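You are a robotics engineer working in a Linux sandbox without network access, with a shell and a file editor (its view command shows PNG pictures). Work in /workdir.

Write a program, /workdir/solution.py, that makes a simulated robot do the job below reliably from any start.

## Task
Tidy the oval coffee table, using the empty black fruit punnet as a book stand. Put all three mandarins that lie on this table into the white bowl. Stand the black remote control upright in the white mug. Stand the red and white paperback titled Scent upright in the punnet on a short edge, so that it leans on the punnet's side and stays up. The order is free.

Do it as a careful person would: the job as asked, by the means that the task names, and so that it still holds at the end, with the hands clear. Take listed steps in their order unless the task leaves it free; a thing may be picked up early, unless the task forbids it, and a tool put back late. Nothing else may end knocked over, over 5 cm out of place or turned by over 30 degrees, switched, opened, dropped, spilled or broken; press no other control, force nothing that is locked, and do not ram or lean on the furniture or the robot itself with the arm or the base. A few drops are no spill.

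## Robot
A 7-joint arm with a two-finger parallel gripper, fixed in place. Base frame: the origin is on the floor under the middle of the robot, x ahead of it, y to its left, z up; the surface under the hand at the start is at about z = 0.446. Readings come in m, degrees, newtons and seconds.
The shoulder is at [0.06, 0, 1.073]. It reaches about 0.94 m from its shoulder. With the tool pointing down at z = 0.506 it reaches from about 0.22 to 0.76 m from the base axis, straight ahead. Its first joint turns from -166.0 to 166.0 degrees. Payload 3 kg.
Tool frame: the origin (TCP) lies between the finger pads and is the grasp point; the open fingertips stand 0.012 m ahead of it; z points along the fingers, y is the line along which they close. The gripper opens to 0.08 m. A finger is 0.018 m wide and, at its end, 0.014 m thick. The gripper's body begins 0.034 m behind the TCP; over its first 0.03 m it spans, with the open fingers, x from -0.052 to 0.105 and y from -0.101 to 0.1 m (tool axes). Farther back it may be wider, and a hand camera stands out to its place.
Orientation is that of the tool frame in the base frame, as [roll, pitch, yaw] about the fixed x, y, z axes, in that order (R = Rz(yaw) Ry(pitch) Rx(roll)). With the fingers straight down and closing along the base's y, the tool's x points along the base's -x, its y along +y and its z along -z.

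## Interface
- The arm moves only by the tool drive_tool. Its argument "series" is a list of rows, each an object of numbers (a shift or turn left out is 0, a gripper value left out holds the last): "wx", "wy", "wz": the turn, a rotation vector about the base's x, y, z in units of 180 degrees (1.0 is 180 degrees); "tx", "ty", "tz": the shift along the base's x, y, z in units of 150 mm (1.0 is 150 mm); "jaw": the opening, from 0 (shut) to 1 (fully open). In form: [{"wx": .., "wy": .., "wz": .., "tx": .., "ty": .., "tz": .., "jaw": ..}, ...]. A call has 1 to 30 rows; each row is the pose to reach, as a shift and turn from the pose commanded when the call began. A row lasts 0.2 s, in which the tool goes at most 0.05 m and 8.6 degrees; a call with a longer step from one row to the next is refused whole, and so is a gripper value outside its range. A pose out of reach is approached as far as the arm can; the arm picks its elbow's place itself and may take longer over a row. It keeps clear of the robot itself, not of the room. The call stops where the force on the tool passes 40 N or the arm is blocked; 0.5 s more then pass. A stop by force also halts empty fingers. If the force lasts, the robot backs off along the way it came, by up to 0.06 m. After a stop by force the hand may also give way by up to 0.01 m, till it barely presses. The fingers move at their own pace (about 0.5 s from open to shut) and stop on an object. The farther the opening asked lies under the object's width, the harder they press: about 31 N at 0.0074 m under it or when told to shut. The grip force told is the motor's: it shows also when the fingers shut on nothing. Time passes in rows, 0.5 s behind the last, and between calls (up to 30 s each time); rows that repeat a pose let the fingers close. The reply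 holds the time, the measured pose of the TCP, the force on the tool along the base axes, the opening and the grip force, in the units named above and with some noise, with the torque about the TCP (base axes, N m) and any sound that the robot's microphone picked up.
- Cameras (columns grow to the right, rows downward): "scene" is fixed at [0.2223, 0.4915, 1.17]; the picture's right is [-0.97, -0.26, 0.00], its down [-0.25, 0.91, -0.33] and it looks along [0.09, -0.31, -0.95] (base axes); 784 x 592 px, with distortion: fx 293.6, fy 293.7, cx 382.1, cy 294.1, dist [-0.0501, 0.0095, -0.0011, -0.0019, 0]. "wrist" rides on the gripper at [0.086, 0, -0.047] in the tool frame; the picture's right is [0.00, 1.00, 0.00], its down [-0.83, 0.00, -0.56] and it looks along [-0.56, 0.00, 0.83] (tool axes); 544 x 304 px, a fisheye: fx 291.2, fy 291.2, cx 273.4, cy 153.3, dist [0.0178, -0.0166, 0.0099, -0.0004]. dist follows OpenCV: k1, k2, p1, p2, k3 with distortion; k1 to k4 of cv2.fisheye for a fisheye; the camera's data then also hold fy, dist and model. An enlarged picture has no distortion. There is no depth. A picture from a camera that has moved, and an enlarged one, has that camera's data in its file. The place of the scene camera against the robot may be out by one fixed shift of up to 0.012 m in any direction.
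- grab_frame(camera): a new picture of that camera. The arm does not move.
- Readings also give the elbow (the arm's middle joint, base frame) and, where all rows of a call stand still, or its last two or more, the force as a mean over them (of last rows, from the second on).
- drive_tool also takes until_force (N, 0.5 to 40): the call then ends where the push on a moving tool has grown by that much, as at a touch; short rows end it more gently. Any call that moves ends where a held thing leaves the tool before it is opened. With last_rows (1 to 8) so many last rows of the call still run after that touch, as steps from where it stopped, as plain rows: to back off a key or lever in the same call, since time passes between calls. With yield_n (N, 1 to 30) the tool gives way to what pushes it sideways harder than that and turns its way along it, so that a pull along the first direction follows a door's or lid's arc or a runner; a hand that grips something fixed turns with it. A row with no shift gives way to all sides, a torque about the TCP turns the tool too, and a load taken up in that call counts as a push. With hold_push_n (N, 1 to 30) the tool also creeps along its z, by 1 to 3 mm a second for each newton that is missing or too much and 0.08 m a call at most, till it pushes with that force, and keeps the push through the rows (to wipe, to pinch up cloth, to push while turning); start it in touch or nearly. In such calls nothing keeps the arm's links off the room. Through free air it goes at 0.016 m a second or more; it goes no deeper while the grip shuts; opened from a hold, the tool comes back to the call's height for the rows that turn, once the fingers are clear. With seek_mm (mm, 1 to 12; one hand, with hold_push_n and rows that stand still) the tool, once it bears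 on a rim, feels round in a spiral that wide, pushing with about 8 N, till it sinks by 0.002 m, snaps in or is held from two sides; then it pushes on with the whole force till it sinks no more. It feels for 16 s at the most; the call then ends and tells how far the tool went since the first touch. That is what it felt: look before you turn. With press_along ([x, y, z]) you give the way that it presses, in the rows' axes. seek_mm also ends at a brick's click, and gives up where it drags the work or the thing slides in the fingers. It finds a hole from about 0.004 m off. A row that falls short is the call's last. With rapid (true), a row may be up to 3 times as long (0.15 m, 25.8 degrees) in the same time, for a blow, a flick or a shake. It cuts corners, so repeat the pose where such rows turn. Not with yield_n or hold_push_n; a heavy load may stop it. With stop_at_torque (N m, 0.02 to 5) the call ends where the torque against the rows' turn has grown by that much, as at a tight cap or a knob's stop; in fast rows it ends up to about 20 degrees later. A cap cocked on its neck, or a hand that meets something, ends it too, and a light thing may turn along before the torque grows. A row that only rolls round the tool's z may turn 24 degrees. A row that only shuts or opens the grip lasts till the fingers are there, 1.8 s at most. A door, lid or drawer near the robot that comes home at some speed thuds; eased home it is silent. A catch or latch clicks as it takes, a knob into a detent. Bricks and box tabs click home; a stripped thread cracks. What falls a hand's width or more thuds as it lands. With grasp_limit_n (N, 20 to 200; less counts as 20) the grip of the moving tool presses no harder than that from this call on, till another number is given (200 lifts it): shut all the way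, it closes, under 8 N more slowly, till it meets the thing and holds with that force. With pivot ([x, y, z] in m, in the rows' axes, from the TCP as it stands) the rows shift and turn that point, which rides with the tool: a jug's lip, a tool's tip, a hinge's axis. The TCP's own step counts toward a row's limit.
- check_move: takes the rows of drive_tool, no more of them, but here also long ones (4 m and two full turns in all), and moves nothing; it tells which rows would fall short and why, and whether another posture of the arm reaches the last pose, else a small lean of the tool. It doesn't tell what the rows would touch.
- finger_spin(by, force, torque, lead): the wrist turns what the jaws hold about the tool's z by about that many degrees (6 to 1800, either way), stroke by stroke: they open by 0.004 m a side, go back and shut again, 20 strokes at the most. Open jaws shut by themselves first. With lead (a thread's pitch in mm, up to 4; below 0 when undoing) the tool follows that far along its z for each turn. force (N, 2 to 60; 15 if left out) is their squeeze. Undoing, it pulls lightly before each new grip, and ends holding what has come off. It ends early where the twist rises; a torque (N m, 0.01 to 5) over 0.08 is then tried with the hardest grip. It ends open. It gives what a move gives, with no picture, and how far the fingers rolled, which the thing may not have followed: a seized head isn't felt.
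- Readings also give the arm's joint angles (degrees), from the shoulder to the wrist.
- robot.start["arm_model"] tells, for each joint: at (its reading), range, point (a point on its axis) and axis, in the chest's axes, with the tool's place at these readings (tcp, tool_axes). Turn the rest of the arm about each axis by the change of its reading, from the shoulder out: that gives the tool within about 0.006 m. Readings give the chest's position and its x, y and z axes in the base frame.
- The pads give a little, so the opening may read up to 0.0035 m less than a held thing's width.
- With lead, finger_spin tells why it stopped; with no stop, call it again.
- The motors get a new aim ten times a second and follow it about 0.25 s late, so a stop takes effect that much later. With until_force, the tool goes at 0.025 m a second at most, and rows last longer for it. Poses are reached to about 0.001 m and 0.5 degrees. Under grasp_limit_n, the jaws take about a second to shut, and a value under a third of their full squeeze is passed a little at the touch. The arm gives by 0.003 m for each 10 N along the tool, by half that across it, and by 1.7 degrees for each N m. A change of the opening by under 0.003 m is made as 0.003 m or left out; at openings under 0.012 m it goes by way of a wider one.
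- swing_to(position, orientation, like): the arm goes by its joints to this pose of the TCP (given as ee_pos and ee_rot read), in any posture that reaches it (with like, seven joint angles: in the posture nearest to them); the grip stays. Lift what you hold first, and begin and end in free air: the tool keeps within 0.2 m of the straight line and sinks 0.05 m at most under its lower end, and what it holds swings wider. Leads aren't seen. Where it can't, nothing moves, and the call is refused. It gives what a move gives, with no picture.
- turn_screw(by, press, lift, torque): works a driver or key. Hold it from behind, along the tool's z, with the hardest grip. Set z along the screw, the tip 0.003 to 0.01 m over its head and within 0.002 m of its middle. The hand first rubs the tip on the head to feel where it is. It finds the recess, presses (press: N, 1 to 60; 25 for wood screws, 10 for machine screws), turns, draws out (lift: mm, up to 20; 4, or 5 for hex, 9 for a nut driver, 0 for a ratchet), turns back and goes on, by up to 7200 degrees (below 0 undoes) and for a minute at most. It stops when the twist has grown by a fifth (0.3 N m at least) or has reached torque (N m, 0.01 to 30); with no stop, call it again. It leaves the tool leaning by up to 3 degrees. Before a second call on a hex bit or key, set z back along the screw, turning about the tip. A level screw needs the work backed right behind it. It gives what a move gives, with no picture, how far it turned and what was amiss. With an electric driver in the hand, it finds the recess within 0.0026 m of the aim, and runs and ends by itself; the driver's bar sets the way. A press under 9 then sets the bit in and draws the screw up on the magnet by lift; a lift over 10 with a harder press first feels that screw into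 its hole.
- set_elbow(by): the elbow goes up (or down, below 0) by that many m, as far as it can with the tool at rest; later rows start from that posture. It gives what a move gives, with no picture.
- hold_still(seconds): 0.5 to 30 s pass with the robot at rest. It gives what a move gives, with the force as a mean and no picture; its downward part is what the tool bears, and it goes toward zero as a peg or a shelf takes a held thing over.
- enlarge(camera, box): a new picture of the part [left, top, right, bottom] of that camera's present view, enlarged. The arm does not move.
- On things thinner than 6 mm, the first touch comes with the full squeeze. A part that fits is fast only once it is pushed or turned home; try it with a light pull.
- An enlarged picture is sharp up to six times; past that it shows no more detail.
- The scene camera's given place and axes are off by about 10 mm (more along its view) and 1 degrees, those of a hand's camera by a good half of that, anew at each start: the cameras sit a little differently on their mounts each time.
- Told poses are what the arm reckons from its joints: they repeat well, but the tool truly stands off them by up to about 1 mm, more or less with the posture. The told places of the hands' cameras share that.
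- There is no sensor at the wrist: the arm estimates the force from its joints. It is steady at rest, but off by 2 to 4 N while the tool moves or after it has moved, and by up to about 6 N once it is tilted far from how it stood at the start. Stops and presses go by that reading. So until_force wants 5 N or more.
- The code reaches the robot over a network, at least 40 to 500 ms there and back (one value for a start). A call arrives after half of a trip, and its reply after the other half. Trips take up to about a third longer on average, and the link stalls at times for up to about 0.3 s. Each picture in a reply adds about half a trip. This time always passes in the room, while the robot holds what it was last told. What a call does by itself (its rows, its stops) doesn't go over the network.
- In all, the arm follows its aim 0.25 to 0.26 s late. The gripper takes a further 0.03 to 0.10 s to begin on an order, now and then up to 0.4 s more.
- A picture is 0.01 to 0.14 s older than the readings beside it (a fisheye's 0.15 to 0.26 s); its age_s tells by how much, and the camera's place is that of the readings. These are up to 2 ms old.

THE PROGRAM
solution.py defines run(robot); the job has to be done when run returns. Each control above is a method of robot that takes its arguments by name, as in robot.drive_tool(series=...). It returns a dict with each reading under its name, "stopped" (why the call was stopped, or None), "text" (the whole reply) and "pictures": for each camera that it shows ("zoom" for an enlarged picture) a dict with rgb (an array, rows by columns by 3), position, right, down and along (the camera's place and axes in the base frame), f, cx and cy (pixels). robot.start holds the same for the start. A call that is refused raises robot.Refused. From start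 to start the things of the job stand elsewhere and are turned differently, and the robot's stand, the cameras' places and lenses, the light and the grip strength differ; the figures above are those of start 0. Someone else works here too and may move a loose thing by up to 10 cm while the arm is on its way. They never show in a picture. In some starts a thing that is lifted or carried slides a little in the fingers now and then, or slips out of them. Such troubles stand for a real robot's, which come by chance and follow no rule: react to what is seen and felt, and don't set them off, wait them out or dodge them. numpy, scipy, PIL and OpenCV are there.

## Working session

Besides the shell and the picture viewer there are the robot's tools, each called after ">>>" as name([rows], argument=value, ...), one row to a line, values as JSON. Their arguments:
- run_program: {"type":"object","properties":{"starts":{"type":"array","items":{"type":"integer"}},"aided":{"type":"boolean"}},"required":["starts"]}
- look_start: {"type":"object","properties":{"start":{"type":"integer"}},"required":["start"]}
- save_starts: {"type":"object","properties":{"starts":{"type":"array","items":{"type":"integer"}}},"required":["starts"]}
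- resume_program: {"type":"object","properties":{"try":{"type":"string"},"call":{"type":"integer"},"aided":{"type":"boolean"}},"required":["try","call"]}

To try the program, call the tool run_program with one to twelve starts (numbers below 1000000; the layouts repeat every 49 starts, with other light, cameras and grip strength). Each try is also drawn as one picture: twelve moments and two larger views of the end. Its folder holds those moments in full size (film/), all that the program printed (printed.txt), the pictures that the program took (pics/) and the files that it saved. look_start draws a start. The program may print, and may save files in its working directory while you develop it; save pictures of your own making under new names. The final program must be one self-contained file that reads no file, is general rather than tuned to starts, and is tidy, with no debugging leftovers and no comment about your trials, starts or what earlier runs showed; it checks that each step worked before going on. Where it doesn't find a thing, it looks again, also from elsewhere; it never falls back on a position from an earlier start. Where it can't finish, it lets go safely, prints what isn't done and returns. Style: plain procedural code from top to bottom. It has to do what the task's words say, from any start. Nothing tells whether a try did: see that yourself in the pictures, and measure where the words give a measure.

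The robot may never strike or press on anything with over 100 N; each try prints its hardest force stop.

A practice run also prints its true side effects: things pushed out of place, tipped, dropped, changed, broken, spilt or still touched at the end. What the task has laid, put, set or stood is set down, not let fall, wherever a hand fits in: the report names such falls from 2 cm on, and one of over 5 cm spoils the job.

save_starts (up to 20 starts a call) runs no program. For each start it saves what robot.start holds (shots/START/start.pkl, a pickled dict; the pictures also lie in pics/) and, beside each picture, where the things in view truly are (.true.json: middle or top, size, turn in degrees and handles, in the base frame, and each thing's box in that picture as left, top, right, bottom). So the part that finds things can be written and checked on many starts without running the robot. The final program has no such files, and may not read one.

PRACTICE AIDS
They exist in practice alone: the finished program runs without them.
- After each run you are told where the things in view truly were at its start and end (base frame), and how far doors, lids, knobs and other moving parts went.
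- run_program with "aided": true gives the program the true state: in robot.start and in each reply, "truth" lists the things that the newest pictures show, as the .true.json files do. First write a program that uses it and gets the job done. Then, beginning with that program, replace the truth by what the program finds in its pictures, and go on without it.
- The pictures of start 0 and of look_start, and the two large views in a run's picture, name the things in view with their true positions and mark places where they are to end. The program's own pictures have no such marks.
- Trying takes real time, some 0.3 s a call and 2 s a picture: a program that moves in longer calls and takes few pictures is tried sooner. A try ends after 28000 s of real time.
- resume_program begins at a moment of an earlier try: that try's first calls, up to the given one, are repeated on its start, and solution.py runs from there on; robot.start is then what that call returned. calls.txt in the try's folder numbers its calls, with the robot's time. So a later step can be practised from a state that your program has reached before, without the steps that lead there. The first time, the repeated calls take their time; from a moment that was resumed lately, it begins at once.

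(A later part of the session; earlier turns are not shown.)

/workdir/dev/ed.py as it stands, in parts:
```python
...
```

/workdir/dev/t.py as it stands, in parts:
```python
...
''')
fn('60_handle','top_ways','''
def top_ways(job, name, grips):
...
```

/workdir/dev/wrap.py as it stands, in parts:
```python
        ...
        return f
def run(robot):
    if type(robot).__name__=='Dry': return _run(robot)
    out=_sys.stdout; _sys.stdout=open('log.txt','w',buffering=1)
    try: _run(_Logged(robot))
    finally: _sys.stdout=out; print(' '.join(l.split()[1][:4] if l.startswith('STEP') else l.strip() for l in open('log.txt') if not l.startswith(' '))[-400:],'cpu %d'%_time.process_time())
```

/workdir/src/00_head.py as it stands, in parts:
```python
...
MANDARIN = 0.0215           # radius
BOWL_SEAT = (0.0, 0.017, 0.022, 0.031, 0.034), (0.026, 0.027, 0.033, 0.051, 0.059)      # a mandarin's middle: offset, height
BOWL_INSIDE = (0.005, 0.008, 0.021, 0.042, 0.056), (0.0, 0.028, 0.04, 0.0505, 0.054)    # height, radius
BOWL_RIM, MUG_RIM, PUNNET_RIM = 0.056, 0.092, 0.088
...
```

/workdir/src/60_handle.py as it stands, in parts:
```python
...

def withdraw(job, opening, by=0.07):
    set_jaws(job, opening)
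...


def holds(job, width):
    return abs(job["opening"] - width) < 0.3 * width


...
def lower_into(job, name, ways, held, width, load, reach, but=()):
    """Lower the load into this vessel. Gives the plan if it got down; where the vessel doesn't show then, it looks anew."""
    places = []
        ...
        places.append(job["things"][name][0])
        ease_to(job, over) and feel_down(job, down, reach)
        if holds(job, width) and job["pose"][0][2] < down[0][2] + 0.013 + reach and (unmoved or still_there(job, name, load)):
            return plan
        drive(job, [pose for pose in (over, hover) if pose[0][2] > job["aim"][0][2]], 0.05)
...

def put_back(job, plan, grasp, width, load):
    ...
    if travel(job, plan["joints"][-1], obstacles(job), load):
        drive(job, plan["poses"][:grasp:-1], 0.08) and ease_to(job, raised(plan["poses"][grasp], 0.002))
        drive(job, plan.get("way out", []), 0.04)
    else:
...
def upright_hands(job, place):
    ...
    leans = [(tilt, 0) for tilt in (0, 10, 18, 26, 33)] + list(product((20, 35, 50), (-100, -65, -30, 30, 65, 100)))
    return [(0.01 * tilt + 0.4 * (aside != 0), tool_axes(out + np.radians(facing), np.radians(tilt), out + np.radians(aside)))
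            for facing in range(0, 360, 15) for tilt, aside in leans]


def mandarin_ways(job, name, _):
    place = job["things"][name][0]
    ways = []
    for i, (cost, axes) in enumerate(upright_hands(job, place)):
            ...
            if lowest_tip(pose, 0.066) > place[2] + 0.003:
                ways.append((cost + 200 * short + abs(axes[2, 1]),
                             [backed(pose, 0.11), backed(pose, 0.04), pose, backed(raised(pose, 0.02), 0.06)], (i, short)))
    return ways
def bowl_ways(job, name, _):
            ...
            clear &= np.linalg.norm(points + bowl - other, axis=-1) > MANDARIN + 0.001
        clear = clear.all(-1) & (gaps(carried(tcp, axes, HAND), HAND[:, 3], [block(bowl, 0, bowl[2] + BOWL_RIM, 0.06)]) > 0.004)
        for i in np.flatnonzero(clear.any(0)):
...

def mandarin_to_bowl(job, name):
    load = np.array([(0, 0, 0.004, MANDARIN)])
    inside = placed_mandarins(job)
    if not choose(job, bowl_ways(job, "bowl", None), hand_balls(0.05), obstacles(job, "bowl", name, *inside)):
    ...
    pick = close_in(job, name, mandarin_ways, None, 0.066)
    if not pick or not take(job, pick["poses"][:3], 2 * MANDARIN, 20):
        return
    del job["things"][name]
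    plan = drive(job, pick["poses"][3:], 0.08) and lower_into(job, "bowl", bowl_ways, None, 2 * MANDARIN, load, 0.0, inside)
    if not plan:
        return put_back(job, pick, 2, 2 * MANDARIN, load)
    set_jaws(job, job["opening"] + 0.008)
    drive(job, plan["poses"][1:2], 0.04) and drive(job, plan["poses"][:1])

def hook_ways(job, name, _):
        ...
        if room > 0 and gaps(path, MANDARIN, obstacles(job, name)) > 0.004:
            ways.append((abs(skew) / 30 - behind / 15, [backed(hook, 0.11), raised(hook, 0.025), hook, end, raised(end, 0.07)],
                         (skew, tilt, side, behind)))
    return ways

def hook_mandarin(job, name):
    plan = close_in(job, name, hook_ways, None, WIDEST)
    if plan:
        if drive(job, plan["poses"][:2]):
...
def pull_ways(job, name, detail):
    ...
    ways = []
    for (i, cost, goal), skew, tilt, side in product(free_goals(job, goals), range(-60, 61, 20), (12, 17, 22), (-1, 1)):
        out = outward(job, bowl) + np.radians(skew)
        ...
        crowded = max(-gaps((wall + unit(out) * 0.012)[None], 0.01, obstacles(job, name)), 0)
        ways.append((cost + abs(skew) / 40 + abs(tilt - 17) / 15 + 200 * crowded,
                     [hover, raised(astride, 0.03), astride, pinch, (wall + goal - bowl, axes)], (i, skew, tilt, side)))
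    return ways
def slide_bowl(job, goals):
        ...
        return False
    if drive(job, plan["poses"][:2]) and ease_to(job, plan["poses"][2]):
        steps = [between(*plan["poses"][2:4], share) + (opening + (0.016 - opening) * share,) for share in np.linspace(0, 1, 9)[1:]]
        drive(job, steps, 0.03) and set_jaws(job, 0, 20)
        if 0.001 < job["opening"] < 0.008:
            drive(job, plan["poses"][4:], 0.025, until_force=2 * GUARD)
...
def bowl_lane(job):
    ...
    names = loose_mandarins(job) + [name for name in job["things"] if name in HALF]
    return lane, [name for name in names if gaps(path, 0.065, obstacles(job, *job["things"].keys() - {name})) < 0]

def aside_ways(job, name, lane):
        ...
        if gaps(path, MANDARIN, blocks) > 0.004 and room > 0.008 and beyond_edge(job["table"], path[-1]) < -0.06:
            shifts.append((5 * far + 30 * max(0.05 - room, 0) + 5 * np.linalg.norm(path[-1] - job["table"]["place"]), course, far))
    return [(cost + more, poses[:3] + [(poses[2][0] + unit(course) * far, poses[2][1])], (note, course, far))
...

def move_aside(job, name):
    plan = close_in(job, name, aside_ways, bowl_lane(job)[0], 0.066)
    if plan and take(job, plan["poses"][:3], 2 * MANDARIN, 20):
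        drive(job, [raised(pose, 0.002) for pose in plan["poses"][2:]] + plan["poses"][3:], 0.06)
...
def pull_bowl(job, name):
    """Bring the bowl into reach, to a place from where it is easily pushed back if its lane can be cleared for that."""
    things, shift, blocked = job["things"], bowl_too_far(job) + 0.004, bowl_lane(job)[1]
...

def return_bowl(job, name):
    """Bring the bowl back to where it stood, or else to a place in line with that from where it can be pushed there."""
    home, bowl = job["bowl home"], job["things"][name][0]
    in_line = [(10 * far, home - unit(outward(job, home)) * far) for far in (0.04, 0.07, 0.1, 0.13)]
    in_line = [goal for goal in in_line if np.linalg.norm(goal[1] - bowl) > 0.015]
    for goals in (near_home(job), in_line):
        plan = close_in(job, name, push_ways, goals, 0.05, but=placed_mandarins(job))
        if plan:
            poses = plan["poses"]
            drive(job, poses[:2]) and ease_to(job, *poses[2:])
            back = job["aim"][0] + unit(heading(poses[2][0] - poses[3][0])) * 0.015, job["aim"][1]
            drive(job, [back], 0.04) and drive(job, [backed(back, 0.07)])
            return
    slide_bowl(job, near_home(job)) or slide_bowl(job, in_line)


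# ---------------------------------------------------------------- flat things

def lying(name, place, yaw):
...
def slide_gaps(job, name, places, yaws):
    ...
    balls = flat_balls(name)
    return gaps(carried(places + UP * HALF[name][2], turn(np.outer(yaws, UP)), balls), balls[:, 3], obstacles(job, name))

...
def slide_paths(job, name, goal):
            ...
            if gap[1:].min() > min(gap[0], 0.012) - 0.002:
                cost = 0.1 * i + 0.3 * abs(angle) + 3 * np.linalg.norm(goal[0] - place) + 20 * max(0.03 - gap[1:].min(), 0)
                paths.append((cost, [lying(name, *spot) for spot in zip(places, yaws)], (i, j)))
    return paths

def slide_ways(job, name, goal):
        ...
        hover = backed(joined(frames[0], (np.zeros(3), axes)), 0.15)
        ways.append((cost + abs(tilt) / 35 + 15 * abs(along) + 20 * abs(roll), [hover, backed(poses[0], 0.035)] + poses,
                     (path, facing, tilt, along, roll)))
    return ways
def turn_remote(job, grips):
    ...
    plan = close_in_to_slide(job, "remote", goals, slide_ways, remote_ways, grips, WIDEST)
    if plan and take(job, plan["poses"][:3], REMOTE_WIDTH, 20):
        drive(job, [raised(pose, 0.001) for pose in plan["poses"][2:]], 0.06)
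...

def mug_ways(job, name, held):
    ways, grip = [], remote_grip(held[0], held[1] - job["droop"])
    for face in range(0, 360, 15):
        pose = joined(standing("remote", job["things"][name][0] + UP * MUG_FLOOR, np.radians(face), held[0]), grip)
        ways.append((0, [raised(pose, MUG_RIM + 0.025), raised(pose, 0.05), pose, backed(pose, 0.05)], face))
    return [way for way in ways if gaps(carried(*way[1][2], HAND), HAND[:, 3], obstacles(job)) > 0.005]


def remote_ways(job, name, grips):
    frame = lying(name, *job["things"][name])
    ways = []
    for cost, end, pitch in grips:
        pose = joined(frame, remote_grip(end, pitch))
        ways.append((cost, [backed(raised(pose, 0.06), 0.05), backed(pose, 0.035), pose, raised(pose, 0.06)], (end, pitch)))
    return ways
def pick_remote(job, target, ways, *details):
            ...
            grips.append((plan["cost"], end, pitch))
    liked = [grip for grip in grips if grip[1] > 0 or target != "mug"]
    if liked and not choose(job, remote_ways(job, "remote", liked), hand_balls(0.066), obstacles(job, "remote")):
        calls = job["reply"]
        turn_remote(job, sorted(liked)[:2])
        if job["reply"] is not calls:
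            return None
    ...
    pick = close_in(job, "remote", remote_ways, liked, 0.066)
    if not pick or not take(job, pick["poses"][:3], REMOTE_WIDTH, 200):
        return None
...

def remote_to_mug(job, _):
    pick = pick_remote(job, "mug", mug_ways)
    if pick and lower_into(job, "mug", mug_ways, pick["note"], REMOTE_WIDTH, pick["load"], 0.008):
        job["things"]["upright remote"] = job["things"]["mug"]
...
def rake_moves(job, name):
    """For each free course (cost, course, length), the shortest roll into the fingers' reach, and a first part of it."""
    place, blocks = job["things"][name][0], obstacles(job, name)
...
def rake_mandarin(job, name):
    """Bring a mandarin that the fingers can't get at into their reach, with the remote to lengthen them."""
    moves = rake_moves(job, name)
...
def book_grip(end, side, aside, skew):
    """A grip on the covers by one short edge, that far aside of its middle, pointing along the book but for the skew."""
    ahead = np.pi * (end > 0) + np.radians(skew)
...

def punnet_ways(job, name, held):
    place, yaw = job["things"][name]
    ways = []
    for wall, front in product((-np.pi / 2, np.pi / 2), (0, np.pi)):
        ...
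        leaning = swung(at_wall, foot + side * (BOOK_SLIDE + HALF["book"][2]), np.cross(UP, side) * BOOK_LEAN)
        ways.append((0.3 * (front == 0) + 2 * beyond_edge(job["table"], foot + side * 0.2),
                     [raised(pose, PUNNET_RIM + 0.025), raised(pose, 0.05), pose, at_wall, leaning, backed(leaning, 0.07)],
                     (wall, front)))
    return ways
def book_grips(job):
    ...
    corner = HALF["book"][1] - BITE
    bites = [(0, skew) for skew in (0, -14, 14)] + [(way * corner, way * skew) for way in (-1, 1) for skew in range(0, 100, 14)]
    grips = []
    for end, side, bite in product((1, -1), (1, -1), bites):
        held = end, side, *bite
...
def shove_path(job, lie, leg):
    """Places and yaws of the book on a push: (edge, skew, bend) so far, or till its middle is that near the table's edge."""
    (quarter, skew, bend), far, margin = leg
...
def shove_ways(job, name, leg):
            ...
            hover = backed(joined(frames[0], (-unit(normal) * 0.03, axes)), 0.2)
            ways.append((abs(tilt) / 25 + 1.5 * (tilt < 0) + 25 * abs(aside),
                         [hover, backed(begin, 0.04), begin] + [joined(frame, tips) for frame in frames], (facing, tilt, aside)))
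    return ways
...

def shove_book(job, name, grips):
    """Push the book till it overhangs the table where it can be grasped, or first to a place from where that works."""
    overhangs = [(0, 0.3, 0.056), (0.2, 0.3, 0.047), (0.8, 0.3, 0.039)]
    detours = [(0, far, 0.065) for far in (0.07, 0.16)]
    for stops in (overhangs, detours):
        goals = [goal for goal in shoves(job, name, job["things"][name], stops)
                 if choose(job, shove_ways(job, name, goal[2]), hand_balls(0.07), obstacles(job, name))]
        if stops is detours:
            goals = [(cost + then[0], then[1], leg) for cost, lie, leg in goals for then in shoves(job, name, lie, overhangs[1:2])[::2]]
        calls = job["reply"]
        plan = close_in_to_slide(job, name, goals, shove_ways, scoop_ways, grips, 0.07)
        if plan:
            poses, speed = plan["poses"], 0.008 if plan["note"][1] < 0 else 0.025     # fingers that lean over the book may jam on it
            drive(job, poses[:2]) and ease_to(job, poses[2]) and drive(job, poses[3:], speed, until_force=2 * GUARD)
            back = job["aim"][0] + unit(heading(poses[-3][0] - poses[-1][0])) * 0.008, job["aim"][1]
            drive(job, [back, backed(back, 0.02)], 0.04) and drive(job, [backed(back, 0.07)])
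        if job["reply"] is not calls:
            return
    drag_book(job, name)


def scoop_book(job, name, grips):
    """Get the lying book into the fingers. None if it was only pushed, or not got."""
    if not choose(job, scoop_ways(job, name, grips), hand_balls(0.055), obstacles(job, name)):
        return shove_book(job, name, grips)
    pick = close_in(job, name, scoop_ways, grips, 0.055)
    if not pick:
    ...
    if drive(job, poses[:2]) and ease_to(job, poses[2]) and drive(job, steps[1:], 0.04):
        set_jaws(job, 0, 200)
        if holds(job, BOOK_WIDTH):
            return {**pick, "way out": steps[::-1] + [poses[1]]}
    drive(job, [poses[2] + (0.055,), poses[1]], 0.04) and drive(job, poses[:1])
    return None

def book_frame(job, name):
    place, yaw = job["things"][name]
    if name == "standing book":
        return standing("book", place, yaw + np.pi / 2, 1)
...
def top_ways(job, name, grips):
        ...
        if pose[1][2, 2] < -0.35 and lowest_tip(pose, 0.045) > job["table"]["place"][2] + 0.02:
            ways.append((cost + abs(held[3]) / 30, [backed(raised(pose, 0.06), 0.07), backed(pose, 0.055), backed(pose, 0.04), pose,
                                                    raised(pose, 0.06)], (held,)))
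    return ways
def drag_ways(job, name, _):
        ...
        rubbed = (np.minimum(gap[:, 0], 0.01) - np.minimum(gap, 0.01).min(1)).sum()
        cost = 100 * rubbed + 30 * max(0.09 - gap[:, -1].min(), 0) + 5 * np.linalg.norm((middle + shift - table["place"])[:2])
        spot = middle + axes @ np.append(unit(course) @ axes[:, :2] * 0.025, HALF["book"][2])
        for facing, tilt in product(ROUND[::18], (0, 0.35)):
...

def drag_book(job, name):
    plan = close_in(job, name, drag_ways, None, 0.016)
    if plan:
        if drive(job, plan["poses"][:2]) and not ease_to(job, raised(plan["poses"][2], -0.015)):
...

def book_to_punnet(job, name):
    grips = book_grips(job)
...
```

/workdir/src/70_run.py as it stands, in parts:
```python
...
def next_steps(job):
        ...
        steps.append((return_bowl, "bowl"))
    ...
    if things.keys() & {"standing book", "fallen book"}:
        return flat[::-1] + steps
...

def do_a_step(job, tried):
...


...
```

```bash
cd /workdir/dev && python - <<'E'
from ed import *
sub('00_head','''BOWL_SEAT = (0.0, 0.017, 0.022, 0.031, 0.034), (0.026, 0.027, 0.033, 0.051, 0.059)      # a mandarin's middle: offset, height
BOWL_INSIDE = (0.005, 0.008, 0.021, 0.042, 0.056), (0.0, 0.028, 0.04, 0.0505, 0.054)    # height, radius''','''BOWL_SEAT = (0.0, 0.017, 0.022, 0.031, 0.034), (0.026, 0.027, 0.033, 0.051, 0.059)      # a mandarin's offset, height
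BOWL_INSIDE = (0.005, 0.008, 0.021, 0.042, 0.056), (0.0, 0.028, 0.04, 0.0505, 0.054)    # the wall's height, radius''')
H='60_handle'
fn(H,'withdraw','''
def leave(job, *poses):
    """Move away from what was handled: slowly, but briskly to the last pose."""
    if drive(job, poses[:-1], 0.04):
        drive(job, poses[-1:])


def withdraw(job, opening, by=0.07):
    """Open the fingers and draw them back."""
    set_jaws(job, opening)
    leave(job, backed(job["aim"], 0.03), backed(job["aim"], by))
''')
sub(H,'''def holds(job, width):
''','''def holds(job, width):
    """Whether something of that width is between the shut fingers."""
''')
sub(H,'''    """Lower the load into this vessel. Gives the plan if it got down; where the vessel doesn't show then, it looks anew."""''','''    """Lower the load into this vessel, anew if the vessel doesn't show round it. Gives the plan if it got down."""''')
sub(H,'''        ease_to(job, over) and feel_down(job, down, reach)
        if holds(job, width) and job["pose"][0][2] < down[0][2] + 0.013 + reach and (unmoved or still_there(job, name, load)):
''','''        if ease_to(job, over):
            feel_down(job, down, reach)
        is_down = job["pose"][0][2] < down[0][2] + 0.013 + reach
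        if holds(job, width) and is_down and (unmoved or still_there(job, name, load)):
''')
sub(H,'''        drive(job, plan["poses"][:grasp:-1], 0.08) and ease_to(job, raised(plan["poses"][grasp], 0.002))
''','''        if drive(job, plan["poses"][:grasp:-1], 0.08):
            ease_to(job, raised(plan["poses"][grasp], 0.002))
''')
sub(H,'''    return [(0.01 * tilt + 0.4 * (aside != 0), tool_axes(out + np.radians(facing), np.radians(tilt), out + np.radians(aside)))
            for facing in range(0, 360, 15) for tilt, aside in leans]''','''    return [(0.01 * tilt + 0.4 * (aside != 0), tool_axes(out + facing, np.radians(tilt), out + np.radians(aside)))
            for facing in ROUND[::6] for tilt, aside in leans]''')
sub(H,'''def mandarin_ways(job, name, _):
''','''def mandarin_ways(job, name, _):
    """Ways to take a mandarin off the table."""
''')
sub(H,'''                ways.append((cost + 200 * short + abs(axes[2, 1]),
                             [backed(pose, 0.11), backed(pose, 0.04), pose, backed(raised(pose, 0.02), 0.06)], (i, short)))''','''                poses = [backed(pose, 0.11), backed(pose, 0.04), pose, backed(raised(pose, 0.02), 0.06)]
                ways.append((cost + 200 * short + abs(axes[2, 1]), poses, (i, short)))''')
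sub(H,'''        clear = clear.all(-1) & (gaps(carried(tcp, axes, HAND), HAND[:, 3], [block(bowl, 0, bowl[2] + BOWL_RIM, 0.06)]) > 0.004)''','''        clear = clear.all(-1) & (gaps(carried(tcp, axes, HAND), HAND[:, 3], blocks_of(job, name)) > 0.004)''')
sub(H,'''def mandarin_to_bowl(job, name):
''','''def mandarin_to_bowl(job, name):
    """Step: set a mandarin into the bowl."""
''')
sub(H,'''    plan = drive(job, pick["poses"][3:], 0.08) and lower_into(job, "bowl", bowl_ways, None, 2 * MANDARIN, load, 0.0, inside)
    if not plan:
        return put_back(job, pick, 2, 2 * MANDARIN, load)
    set_jaws(job, job["opening"] + 0.008)
    drive(job, plan["poses"][1:2], 0.04) and drive(job, plan["poses"][:1])''','''    lifted = drive(job, pick["poses"][3:], 0.08)
    plan = lifted and lower_into(job, "bowl", bowl_ways, None, 2 * MANDARIN, load, 0.0, inside)
    if plan:
        set_jaws(job, job["opening"] + 0.008)
        leave(job, plan["poses"][1], plan["poses"][0])
    else:
        put_back(job, pick, 2, 2 * MANDARIN, load)''')
sub(H,'''            ways.append((abs(skew) / 30 - behind / 15, [backed(hook, 0.11), raised(hook, 0.025), hook, end, raised(end, 0.07)],
                         (skew, tilt, side, behind)))''','''            poses = [backed(hook, 0.11), raised(hook, 0.025), hook, end, raised(end, 0.07)]
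            ways.append((abs(skew) / 30 - behind / 15, poses, (skew, tilt, side, behind)))''')
sub(H,'''def hook_mandarin(job, name):
''','''def hook_mandarin(job, name):
    """Step: roll a mandarin that lies too far for a grasp into reach."""
''')
sub(H,'''    for (i, cost, goal), skew, tilt, side in product(free_goals(job, goals), range(-60, 61, 20), (12, 17, 22), (-1, 1)):''','''    for (i, cost, goal), skew, tilt, side in product(free_goals(job, goals), range(-60, 61, 20), (12, 17, 22), (-1, 1)):''')
sub(H,'''        ways.append((cost + abs(skew) / 40 + abs(tilt - 17) / 15 + 200 * crowded,
                     [hover, raised(astride, 0.03), astride, pinch, (wall + goal - bowl, axes)], (i, skew, tilt, side)))''','''        poses = [hover, raised(astride, 0.03), astride, pinch, (wall + goal - bowl, axes)]
        ways.append((cost + abs(skew) / 40 + abs(tilt - 17) / 15 + 200 * crowded, poses, (i, skew, tilt, side)))''')
sub(H,'''    if drive(job, plan["poses"][:2]) and ease_to(job, plan["poses"][2]):
        steps = [between(*plan["poses"][2:4], share) + (opening + (0.016 - opening) * share,) for share in np.linspace(0, 1, 9)[1:]]
        drive(job, steps, 0.03) and set_jaws(job, 0, 20)
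''','''    closing = [between(*plan["poses"][2:4], share) + (opening + (0.016 - opening) * share,)
               for share in np.linspace(0, 1, 9)[1:]]
    if drive(job, plan["poses"][:2]) and ease_to(job, plan["poses"][2]) and drive(job, closing, 0.03):
        set_jaws(job, 0, GENTLE)
''')
sub(H,'''gaps(path, 0.065, obstacles(job, *job["things"].keys() - {name})) < 0]''','''gaps(path, 0.065, blocks_of(job, name)) < 0]''')
sub(H,'''            shifts.append((5 * far + 30 * max(0.05 - room, 0) + 5 * np.linalg.norm(path[-1] - job["table"]["place"]), course, far))''','''            off_middle = np.linalg.norm(path[-1] - job["table"]["place"])
            shifts.append((5 * (far + off_middle) + 30 * max(0.05 - room, 0), course, far))''')
sub(H,'''def move_aside(job, name):
''','''def move_aside(job, name):
    """Step: clear a mandarin out of the bowl's lane."""
''')
sub(H,'''    """Bring the bowl into reach, to a place from where it is easily pushed back if its lane can be cleared for that."""''','''    """Step: bring the bowl into reach. While its lane can be cleared, only a place with an easy push back will do."""''')
fn(H,'return_bowl','''
def return_bowl(job, name):
    """Step: bring the bowl back to where it stood, or else in line with that place."""
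    home, bowl = job["bowl home"], job["things"][name][0]
    in_line = [(10 * far, home - unit(outward(job, home)) * far) for far in (0.04, 0.07, 0.1, 0.13)]
    in_line = [goal for goal in in_line if np.linalg.norm(goal[1] - bowl) > 0.015]
    for goals in (near_home(job), in_line):
        plan = close_in(job, name, push_ways, goals, 0.05, but=placed_mandarins(job))
        if plan:
            poses = plan["poses"]
            if drive(job, poses[:2]):
                ease_to(job, *poses[2:])
            back = job["aim"][0] + unit(heading(poses[2][0] - poses[3][0])) * 0.015, job["aim"][1]
            leave(job, back, backed(back, 0.07))
            return
    if not slide_bowl(job, near_home(job)):
        slide_bowl(job, in_line)
''')
sub(H,'''    return gaps(carried(places + UP * HALF[name][2], turn(np.outer(yaws, UP)), balls), balls[:, 3], obstacles(job, name))''','''    points = carried(places + UP * HALF[name][2], turn(np.outer(yaws, UP)), balls)
    return gaps(points, balls[:, 3], obstacles(job, name))''')
sub(H,'''                cost = 0.1 * i + 0.3 * abs(angle) + 3 * np.linalg.norm(goal[0] - place) + 20 * max(0.03 - gap[1:].min(), 0)
''','''                cost = 0.1 * i + 0.3 * abs(angle) + 3 * np.linalg.norm(goal[0] - place)
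                cost += 20 * max(0.03 - gap[1:].min(), 0)
''')
sub(H,'''        ways.append((cost + abs(tilt) / 35 + 15 * abs(along) + 20 * abs(roll), [hover, backed(poses[0], 0.035)] + poses,
                     (path, facing, tilt, along, roll)))''','''        ways.append((cost + abs(tilt) / 35 + 15 * abs(along) + 20 * abs(roll),
                     [hover, backed(poses[0], 0.035)] + poses, (path, facing, tilt, along, roll)))''')
sub(H,'''def mug_ways(job, name, held):
    ways, grip = [], remote_grip(held[0], held[1] - job["droop"])
    for face in range(0, 360, 15):
        pose = joined(standing("remote", job["things"][name][0] + UP * MUG_FLOOR, np.radians(face), held[0]), grip)''','''def mug_ways(job, name, held):
    """Ways to stand the remote in the mug."""
    end, pitch = held
    ways, grip = [], remote_grip(end, pitch - job["droop"])
    for face in range(0, 360, 15):
        pose = joined(standing("remote", job["things"][name][0] + UP * MUG_FLOOR, np.radians(face), end), grip)''')
sub(H,'''def remote_ways(job, name, grips):
''','''def remote_ways(job, name, grips):
    """Ways to take the remote off the table in one of these grips."""
''')
sub(H,'''        ways.append((cost, [backed(raised(pose, 0.06), 0.05), backed(pose, 0.035), pose, raised(pose, 0.06)], (end, pitch)))''','''        poses = [backed(raised(pose, 0.06), 0.05), backed(pose, 0.035), pose, raised(pose, 0.06)]
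        ways.append((cost, poses, (end, pitch)))''')
sub(H,'''def remote_to_mug(job, _):
''','''def remote_to_mug(job, _):
    """Step: stand the remote in the mug, or first turn it for that."""
''')
sub(H,'''    """For each free course (cost, course, length), the shortest roll into the fingers' reach, and a first part of it."""''','''    """On each free course, the shortest roll (cost, course, length) into reach, and a first part of it."""''')
sub(H,'''    """Bring a mandarin that the fingers can't get at into their reach, with the remote to lengthen them."""''','''    """Step: bring a mandarin that the fingers can't get at into their reach, with the remote to lengthen them."""''')
sub(H,'''    """A grip on the covers by one short edge, that far aside of its middle, pointing along the book but for the skew."""''','''    """A grip on the covers by one short edge, so far aside of its middle, pointing along the book but for the skew."""''')
sub(H,'''def punnet_ways(job, name, held):
''','''def punnet_ways(job, name, held):
    """Ways to let the book down in the punnet, bring its foot to a long wall and lean it on that wall."""
''')
sub(H,'''        ways.append((0.3 * (front == 0) + 2 * beyond_edge(job["table"], foot + side * 0.2),
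                     [raised(pose, PUNNET_RIM + 0.025), raised(pose, 0.05), pose, at_wall, leaning, backed(leaning, 0.07)],
                     (wall, front)))''','''        poses = [raised(pose, PUNNET_RIM + 0.025), raised(pose, 0.05), pose, at_wall, leaning, backed(leaning, 0.07)]
        ways.append((0.3 * (front == 0) + 2 * beyond_edge(job["table"], foot + side * 0.2), poses, (wall, front)))''')
sub(H,'''    bites = [(0, skew) for skew in (0, -14, 14)] + [(way * corner, way * skew) for way in (-1, 1) for skew in range(0, 100, 14)]
''','''    bites = [(0, skew) for skew in (0, -14, 14)]
    bites += [(way * corner, way * skew) for way in (-1, 1) for skew in range(0, 100, 14)]
''')
sub(H,'''    """Places and yaws of the book on a push: (edge, skew, bend) so far, or till its middle is that near the table's edge."""''','''    """Places and yaws of the book on a push, which ends that far on or with its middle that near the table's edge."""''')
sub(H,'''            ways.append((abs(tilt) / 25 + 1.5 * (tilt < 0) + 25 * abs(aside),
                         [hover, backed(begin, 0.04), begin] + [joined(frame, tips) for frame in frames], (facing, tilt, aside)))''','''            poses = [hover, backed(begin, 0.04), begin] + [joined(frame, tips) for frame in frames]
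            ways.append((abs(tilt) / 25 + 1.5 * (tilt < 0) + 25 * abs(aside), poses, (facing, tilt, aside)))''')
fn(H,'shove_book','''
def shove_book(job, name, grips):
    """Push the book till it overhangs the table where it can be grasped, or first to where that push can begin."""
    overhangs = [(0, 0.3, 0.056), (0.2, 0.3, 0.047), (0.8, 0.3, 0.039)]
    detours = [(0, far, 0.065) for far in (0.07, 0.16)]
    last_reply = job["reply"]
    for stops in (overhangs, detours):
        goals = [goal for goal in shoves(job, name, job["things"][name], stops)
                 if choose(job, shove_ways(job, name, goal[2]), hand_balls(0.07), obstacles(job, name))]
        if stops is detours:
            goals = [(cost + then[0], then[1], leg)
                     for cost, lie, leg in goals for then in shoves(job, name, lie, overhangs[1:2])[::2]]
        plan = close_in_to_slide(job, name, goals, shove_ways, scoop_ways, grips, 0.07)
        if plan:
            poses, tilt = plan["poses"], plan["note"][1]
            speed = 0.008 if tilt < 0 else 0.025        # fingers that lean over the book may jam on it
            if drive(job, poses[:2]) and ease_to(job, poses[2]):
                drive(job, poses[3:], speed, until_force=2 * GUARD)
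            back = job["aim"][0] + unit(heading(poses[-3][0] - poses[-1][0])) * 0.008, job["aim"][1]
            leave(job, back, backed(back, 0.02), backed(back, 0.07))
        if job["reply"] is not last_reply:
            return
    drag_book(job, name)
''')
sub(H,'''        return shove_book(job, name, grips)
''','''        shove_book(job, name, grips)
        return None
''')
sub(H,'''    drive(job, [poses[2] + (0.055,), poses[1]], 0.04) and drive(job, poses[:1])''','''    leave(job, poses[2] + (0.055,), poses[1], poses[0])''')
sub(H,'''def book_frame(job, name):
''','''def book_frame(job, name):
    """The frame in the middle of the book, however it lies."""
''')
sub(H,'''            ways.append((cost + abs(held[3]) / 30, [backed(raised(pose, 0.06), 0.07), backed(pose, 0.055), backed(pose, 0.04), pose,
                                                    raised(pose, 0.06)], (held,)))''','''            poses = [backed(raised(pose, 0.06), 0.07), backed(pose, 0.055), backed(pose, 0.04), pose]
            ways.append((cost + abs(held[3]) / 30, poses + [raised(pose, 0.06)], (held,)))''')
sub(H,'''        cost = 100 * rubbed + 30 * max(0.09 - gap[:, -1].min(), 0) + 5 * np.linalg.norm((middle + shift - table["place"])[:2])
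''','''        off_middle = np.linalg.norm((middle + shift - table["place"])[:2])
        cost = 100 * rubbed + 30 * max(0.09 - gap[:, -1].min(), 0) + 5 * off_middle
''')
sub(H,'''def drag_book(job, name):
''','''def drag_book(job, name):
    """Draw a book that can be neither grasped nor pushed into the open."""
''')
fn(H,'book_to_punnet','''
def pick_book(job, name):
    """Get the book into the fingers. None if it was only brought to a better place, or not got."""
    grips = book_grips(job)
    if name in ("book", "turned book"):
        return scoop_book(job, name, grips)
    if name == "fallen book" and not choose(job, top_ways(job, name, grips), hand_balls(0.045), obstacles(job, name)):
        drag_book(job, name)
        return None
    pick = close_in(job, name, top_ways, grips, 0.045)
    return pick if pick and take(job, pick["poses"][:4], BOOK_WIDTH, FIRM) else None


def book_to_punnet(job, name):
    """Step: lean the book upright in the punnet, or first bring it to where it can be grasped."""
    pick = pick_book(job, name)
    if not pick:
        return
    del job["things"][name]
    held = pick["note"][0]
    load = flat_balls("book", book_grip(*held))
    lifted = drive(job, pick["poses"][4:], 0.1)
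    plan = lifted and lower_into(job, "punnet", punnet_ways, held, BOOK_WIDTH, load, 0.012, ["box"])
    if not plan:
        put_back(job, pick, 3, BOOK_WIDTH, load)
        return
    place, yaw = job["things"]["punnet"]
    job["things"]["upright book"] = place + unit(yaw + plan["note"][0]) * 0.06, yaw
    leaning = [raised(pose, job["pose"][0][2] - plan["poses"][2][0][2] + 0.003) for pose in plan["poses"][2:5]]
    drive(job, leaning + [raised(leaning[-1], -0.002)], 0.02)
    for opening in (0.021, 0.028):
        set_jaws(job, opening)
    withdraw(job, 0.05)
''')
s=open('/workdir/src/60_handle.py').read()
s=s.replace('2 * MANDARIN, 20)','2 * MANDARIN, GENTLE)').replace('REMOTE_WIDTH, 20)','REMOTE_WIDTH, GENTLE)').replace('REMOTE_WIDTH, 200)','REMOTE_WIDTH, FIRM)').replace('set_jaws(job, 0, 200)','set_jaws(job, 0, FIRM)')
s=s.replace('''        calls = job["reply"]
        turn_remote(job, sorted(liked)[:2])
        if job["reply"] is not calls:''','''        last_reply = job["reply"]
        turn_remote(job, sorted(liked)[:2])
        if job["reply"] is not last_reply:''')
s=s.replace('''    liked = [grip for grip in grips if grip[1] > 0 or target != "mug"]
''','''    liked = [grip for grip in grips if grip[1] > 0 or target != "mug"]      # best with its keys' end up
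''')
open('/workdir/src/60_handle.py','w').write(s)
R='70_run'
sub(R,'''    flat = [(remote_to_mug, "remote")] * ("remote" in things) + [(book_to_punnet, name) for name in BOOKS & set(things) - {"upright book"}]
''','''    flat = [(remote_to_mug, "remote")] * ("remote" in things)
    flat += [(book_to_punnet, name) for name in things if name in BOOKS and name != "upright book"]
''')
fn(R,'do_a_step','''
def do_a_step(job, tried):
    """Carry out the first of the next steps for which there is a way, those often tried last. False if none has one."""
    steps, last_reply = [], job["reply"]
    for step, name in next_steps(job):
        place = job["things"][name][0]
        count = sum(step is old and np.linalg.norm(place - old_place) < 0.02 for old, old_place in tried)
        if count < MOST_REPEATS:
            steps.append((count // 2, step, name, place))
    for _, step, name, place in sorted(steps, key=lambda entry: entry[0]):
        step(job, name)
        if job["reply"] is not last_reply:
            tried.append((step, place))
            return True
    return False
''')
fn(R,'run','''
def run(robot):
    job = {"robot": robot, "arm": build_arm(robot.start), "things": {}, "missed": [], "camera slip": np.zeros(6)}
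    note_reply(job, robot.start)
    if not first_survey(job):
        unseen = [name for name in STANDING if name not in job["things"]]
        print("Nothing is done, for these were not found: " + ", ".join(unseen) + ".")
        return
    job["bowl home"], tried = job["things"]["bowl"][0], []
    while len(tried) < MOST_STEPS and do_a_step(job, tried):
        survey(job)
    left = shortfalls(job)
    print("Not done: " + "; ".join(left) + "." if left else "The job is done.")
''')
E
cd ..; awk 'length>120 {print FILENAME":"FNR": "$0}' src/*.py | sed 's/src\///'; cat > dev/lint.py <<'E'
import ast,glob,builtins,re
s=''.join(open(f).read() for f in sorted(glob.glob('/workdir/src/*.py'))); t=ast.parse(s)
top=set()
for n in t.body:
    if isinstance(n,ast.FunctionDef): top.add(n.name)
    elif isinstance(n,(ast.Import,ast.ImportFrom)): top|={a.asname or a.name for a in n.names}
    elif isinstance(n,ast.Assign): top|={x.id for g in n.targets for x in ast.walk(g) if isinstance(x,ast.Name) and isinstance(x.ctx,ast.Store)}
used={x.id for x in ast.walk(t) if isinstance(x,ast.Name) and isinstance(x.ctx,ast.Load)}
print('unused',top-used)
for n in t.body:
    if isinstance(n,ast.FunctionDef):
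        st={x.id for x in ast.walk(n) if isinstance(x,ast.Name) and isinstance(x.ctx,ast.Store)}|{x.arg for x in ast.walk(n) if isinstance(x,ast.arg)}|{x.name for x in ast.walk(n) if isinstance(x,ast.FunctionDef) and x is not n}
        ld={x.id for x in ast.walk(n) if isinstance(x,ast.Name) and isinstance(x.ctx,ast.Load)}
        a=ld-st-top-set(dir(builtins)); b=st-ld-{'_'}; c=st&top
        if a or b or c: print(n.name,'undefined',a or '','unused',b or '','shadows',c or '')
print(s.count('\n'),'lines')
E
python dev/lint.py
```

```text
60_handle.py:221:     ways = [(1000 * shift, [(bowl + UP * 0.048 + unit(out) * (0.016 - shift), tool_axes(out + facing, 0.35, out))], shift)
unused {'run'}
drive undefined  unused  shadows {'swing'}
1875 lines
```

```bash
cd /workdir && python dev/lint.py; sed -n 210,230p src/60_handle.py; grep -n "swing" src/30_move.py
```

```text
unused {'run'}
drive undefined  unused  shadows {'swing'}
1875 lines
    if plan:
        if drive(job, plan["poses"][:2]):
            ease_to(job, plan["poses"][2])
            drive(job, plan["poses"][3:4], 0.025, until_force=2 * GUARD)
        drive(job, [raised(job["aim"], 0.07)], 0.08)


def bowl_too_far(job):
    """By how much the bowl has to come nearer for the hand to reach all its seats."""
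    bowl = job["things"]["bowl"][0]
    out = outward(job, bowl)
    ways = [(1000 * shift, [(bowl + UP * 0.048 + unit(out) * (0.016 - shift), tool_axes(out + facing, 0.35, out))], shift)
            for shift in np.arange(0, 0.2, 0.004) for facing in (0, np.pi)]
    plan = choose(job, ways, hand_balls(0.05), [])
    return plan["note"] if plan else 0.0


def free_goals(job, goals):
    """Those of these goals (cost, place) to which the bowl can slide in a straight line, each with its number."""
    blocks = obstacles(job, "bowl", *placed_mandarins(job))
    return [(i, cost, goal) for i, (cost, goal) in enumerate(goals) if beyond_edge(job["table"], goal) < -0.035
23:            swing = turn_vector(step[1] @ job["aim"][1].T) / np.pi
25:                                 map(float, [*shift, *swing, *np.clip(np.array(step[2:]) / WIDEST, 0, 1)]))))
47:    """Postures that lead from the present one to the goal, with a gap all along the straight swings between."""
87:def swing(job, joints, splits=3):
91:        reply = job["robot"].swing_to(position=place.tolist(), like=np.degrees(joints).tolist(),
94:        return splits > 0 and all(swing(job, part, splits - 1) for part in ((job["joints"] + joints) / 2, joints))
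111:            if not swing(job, joints):
```

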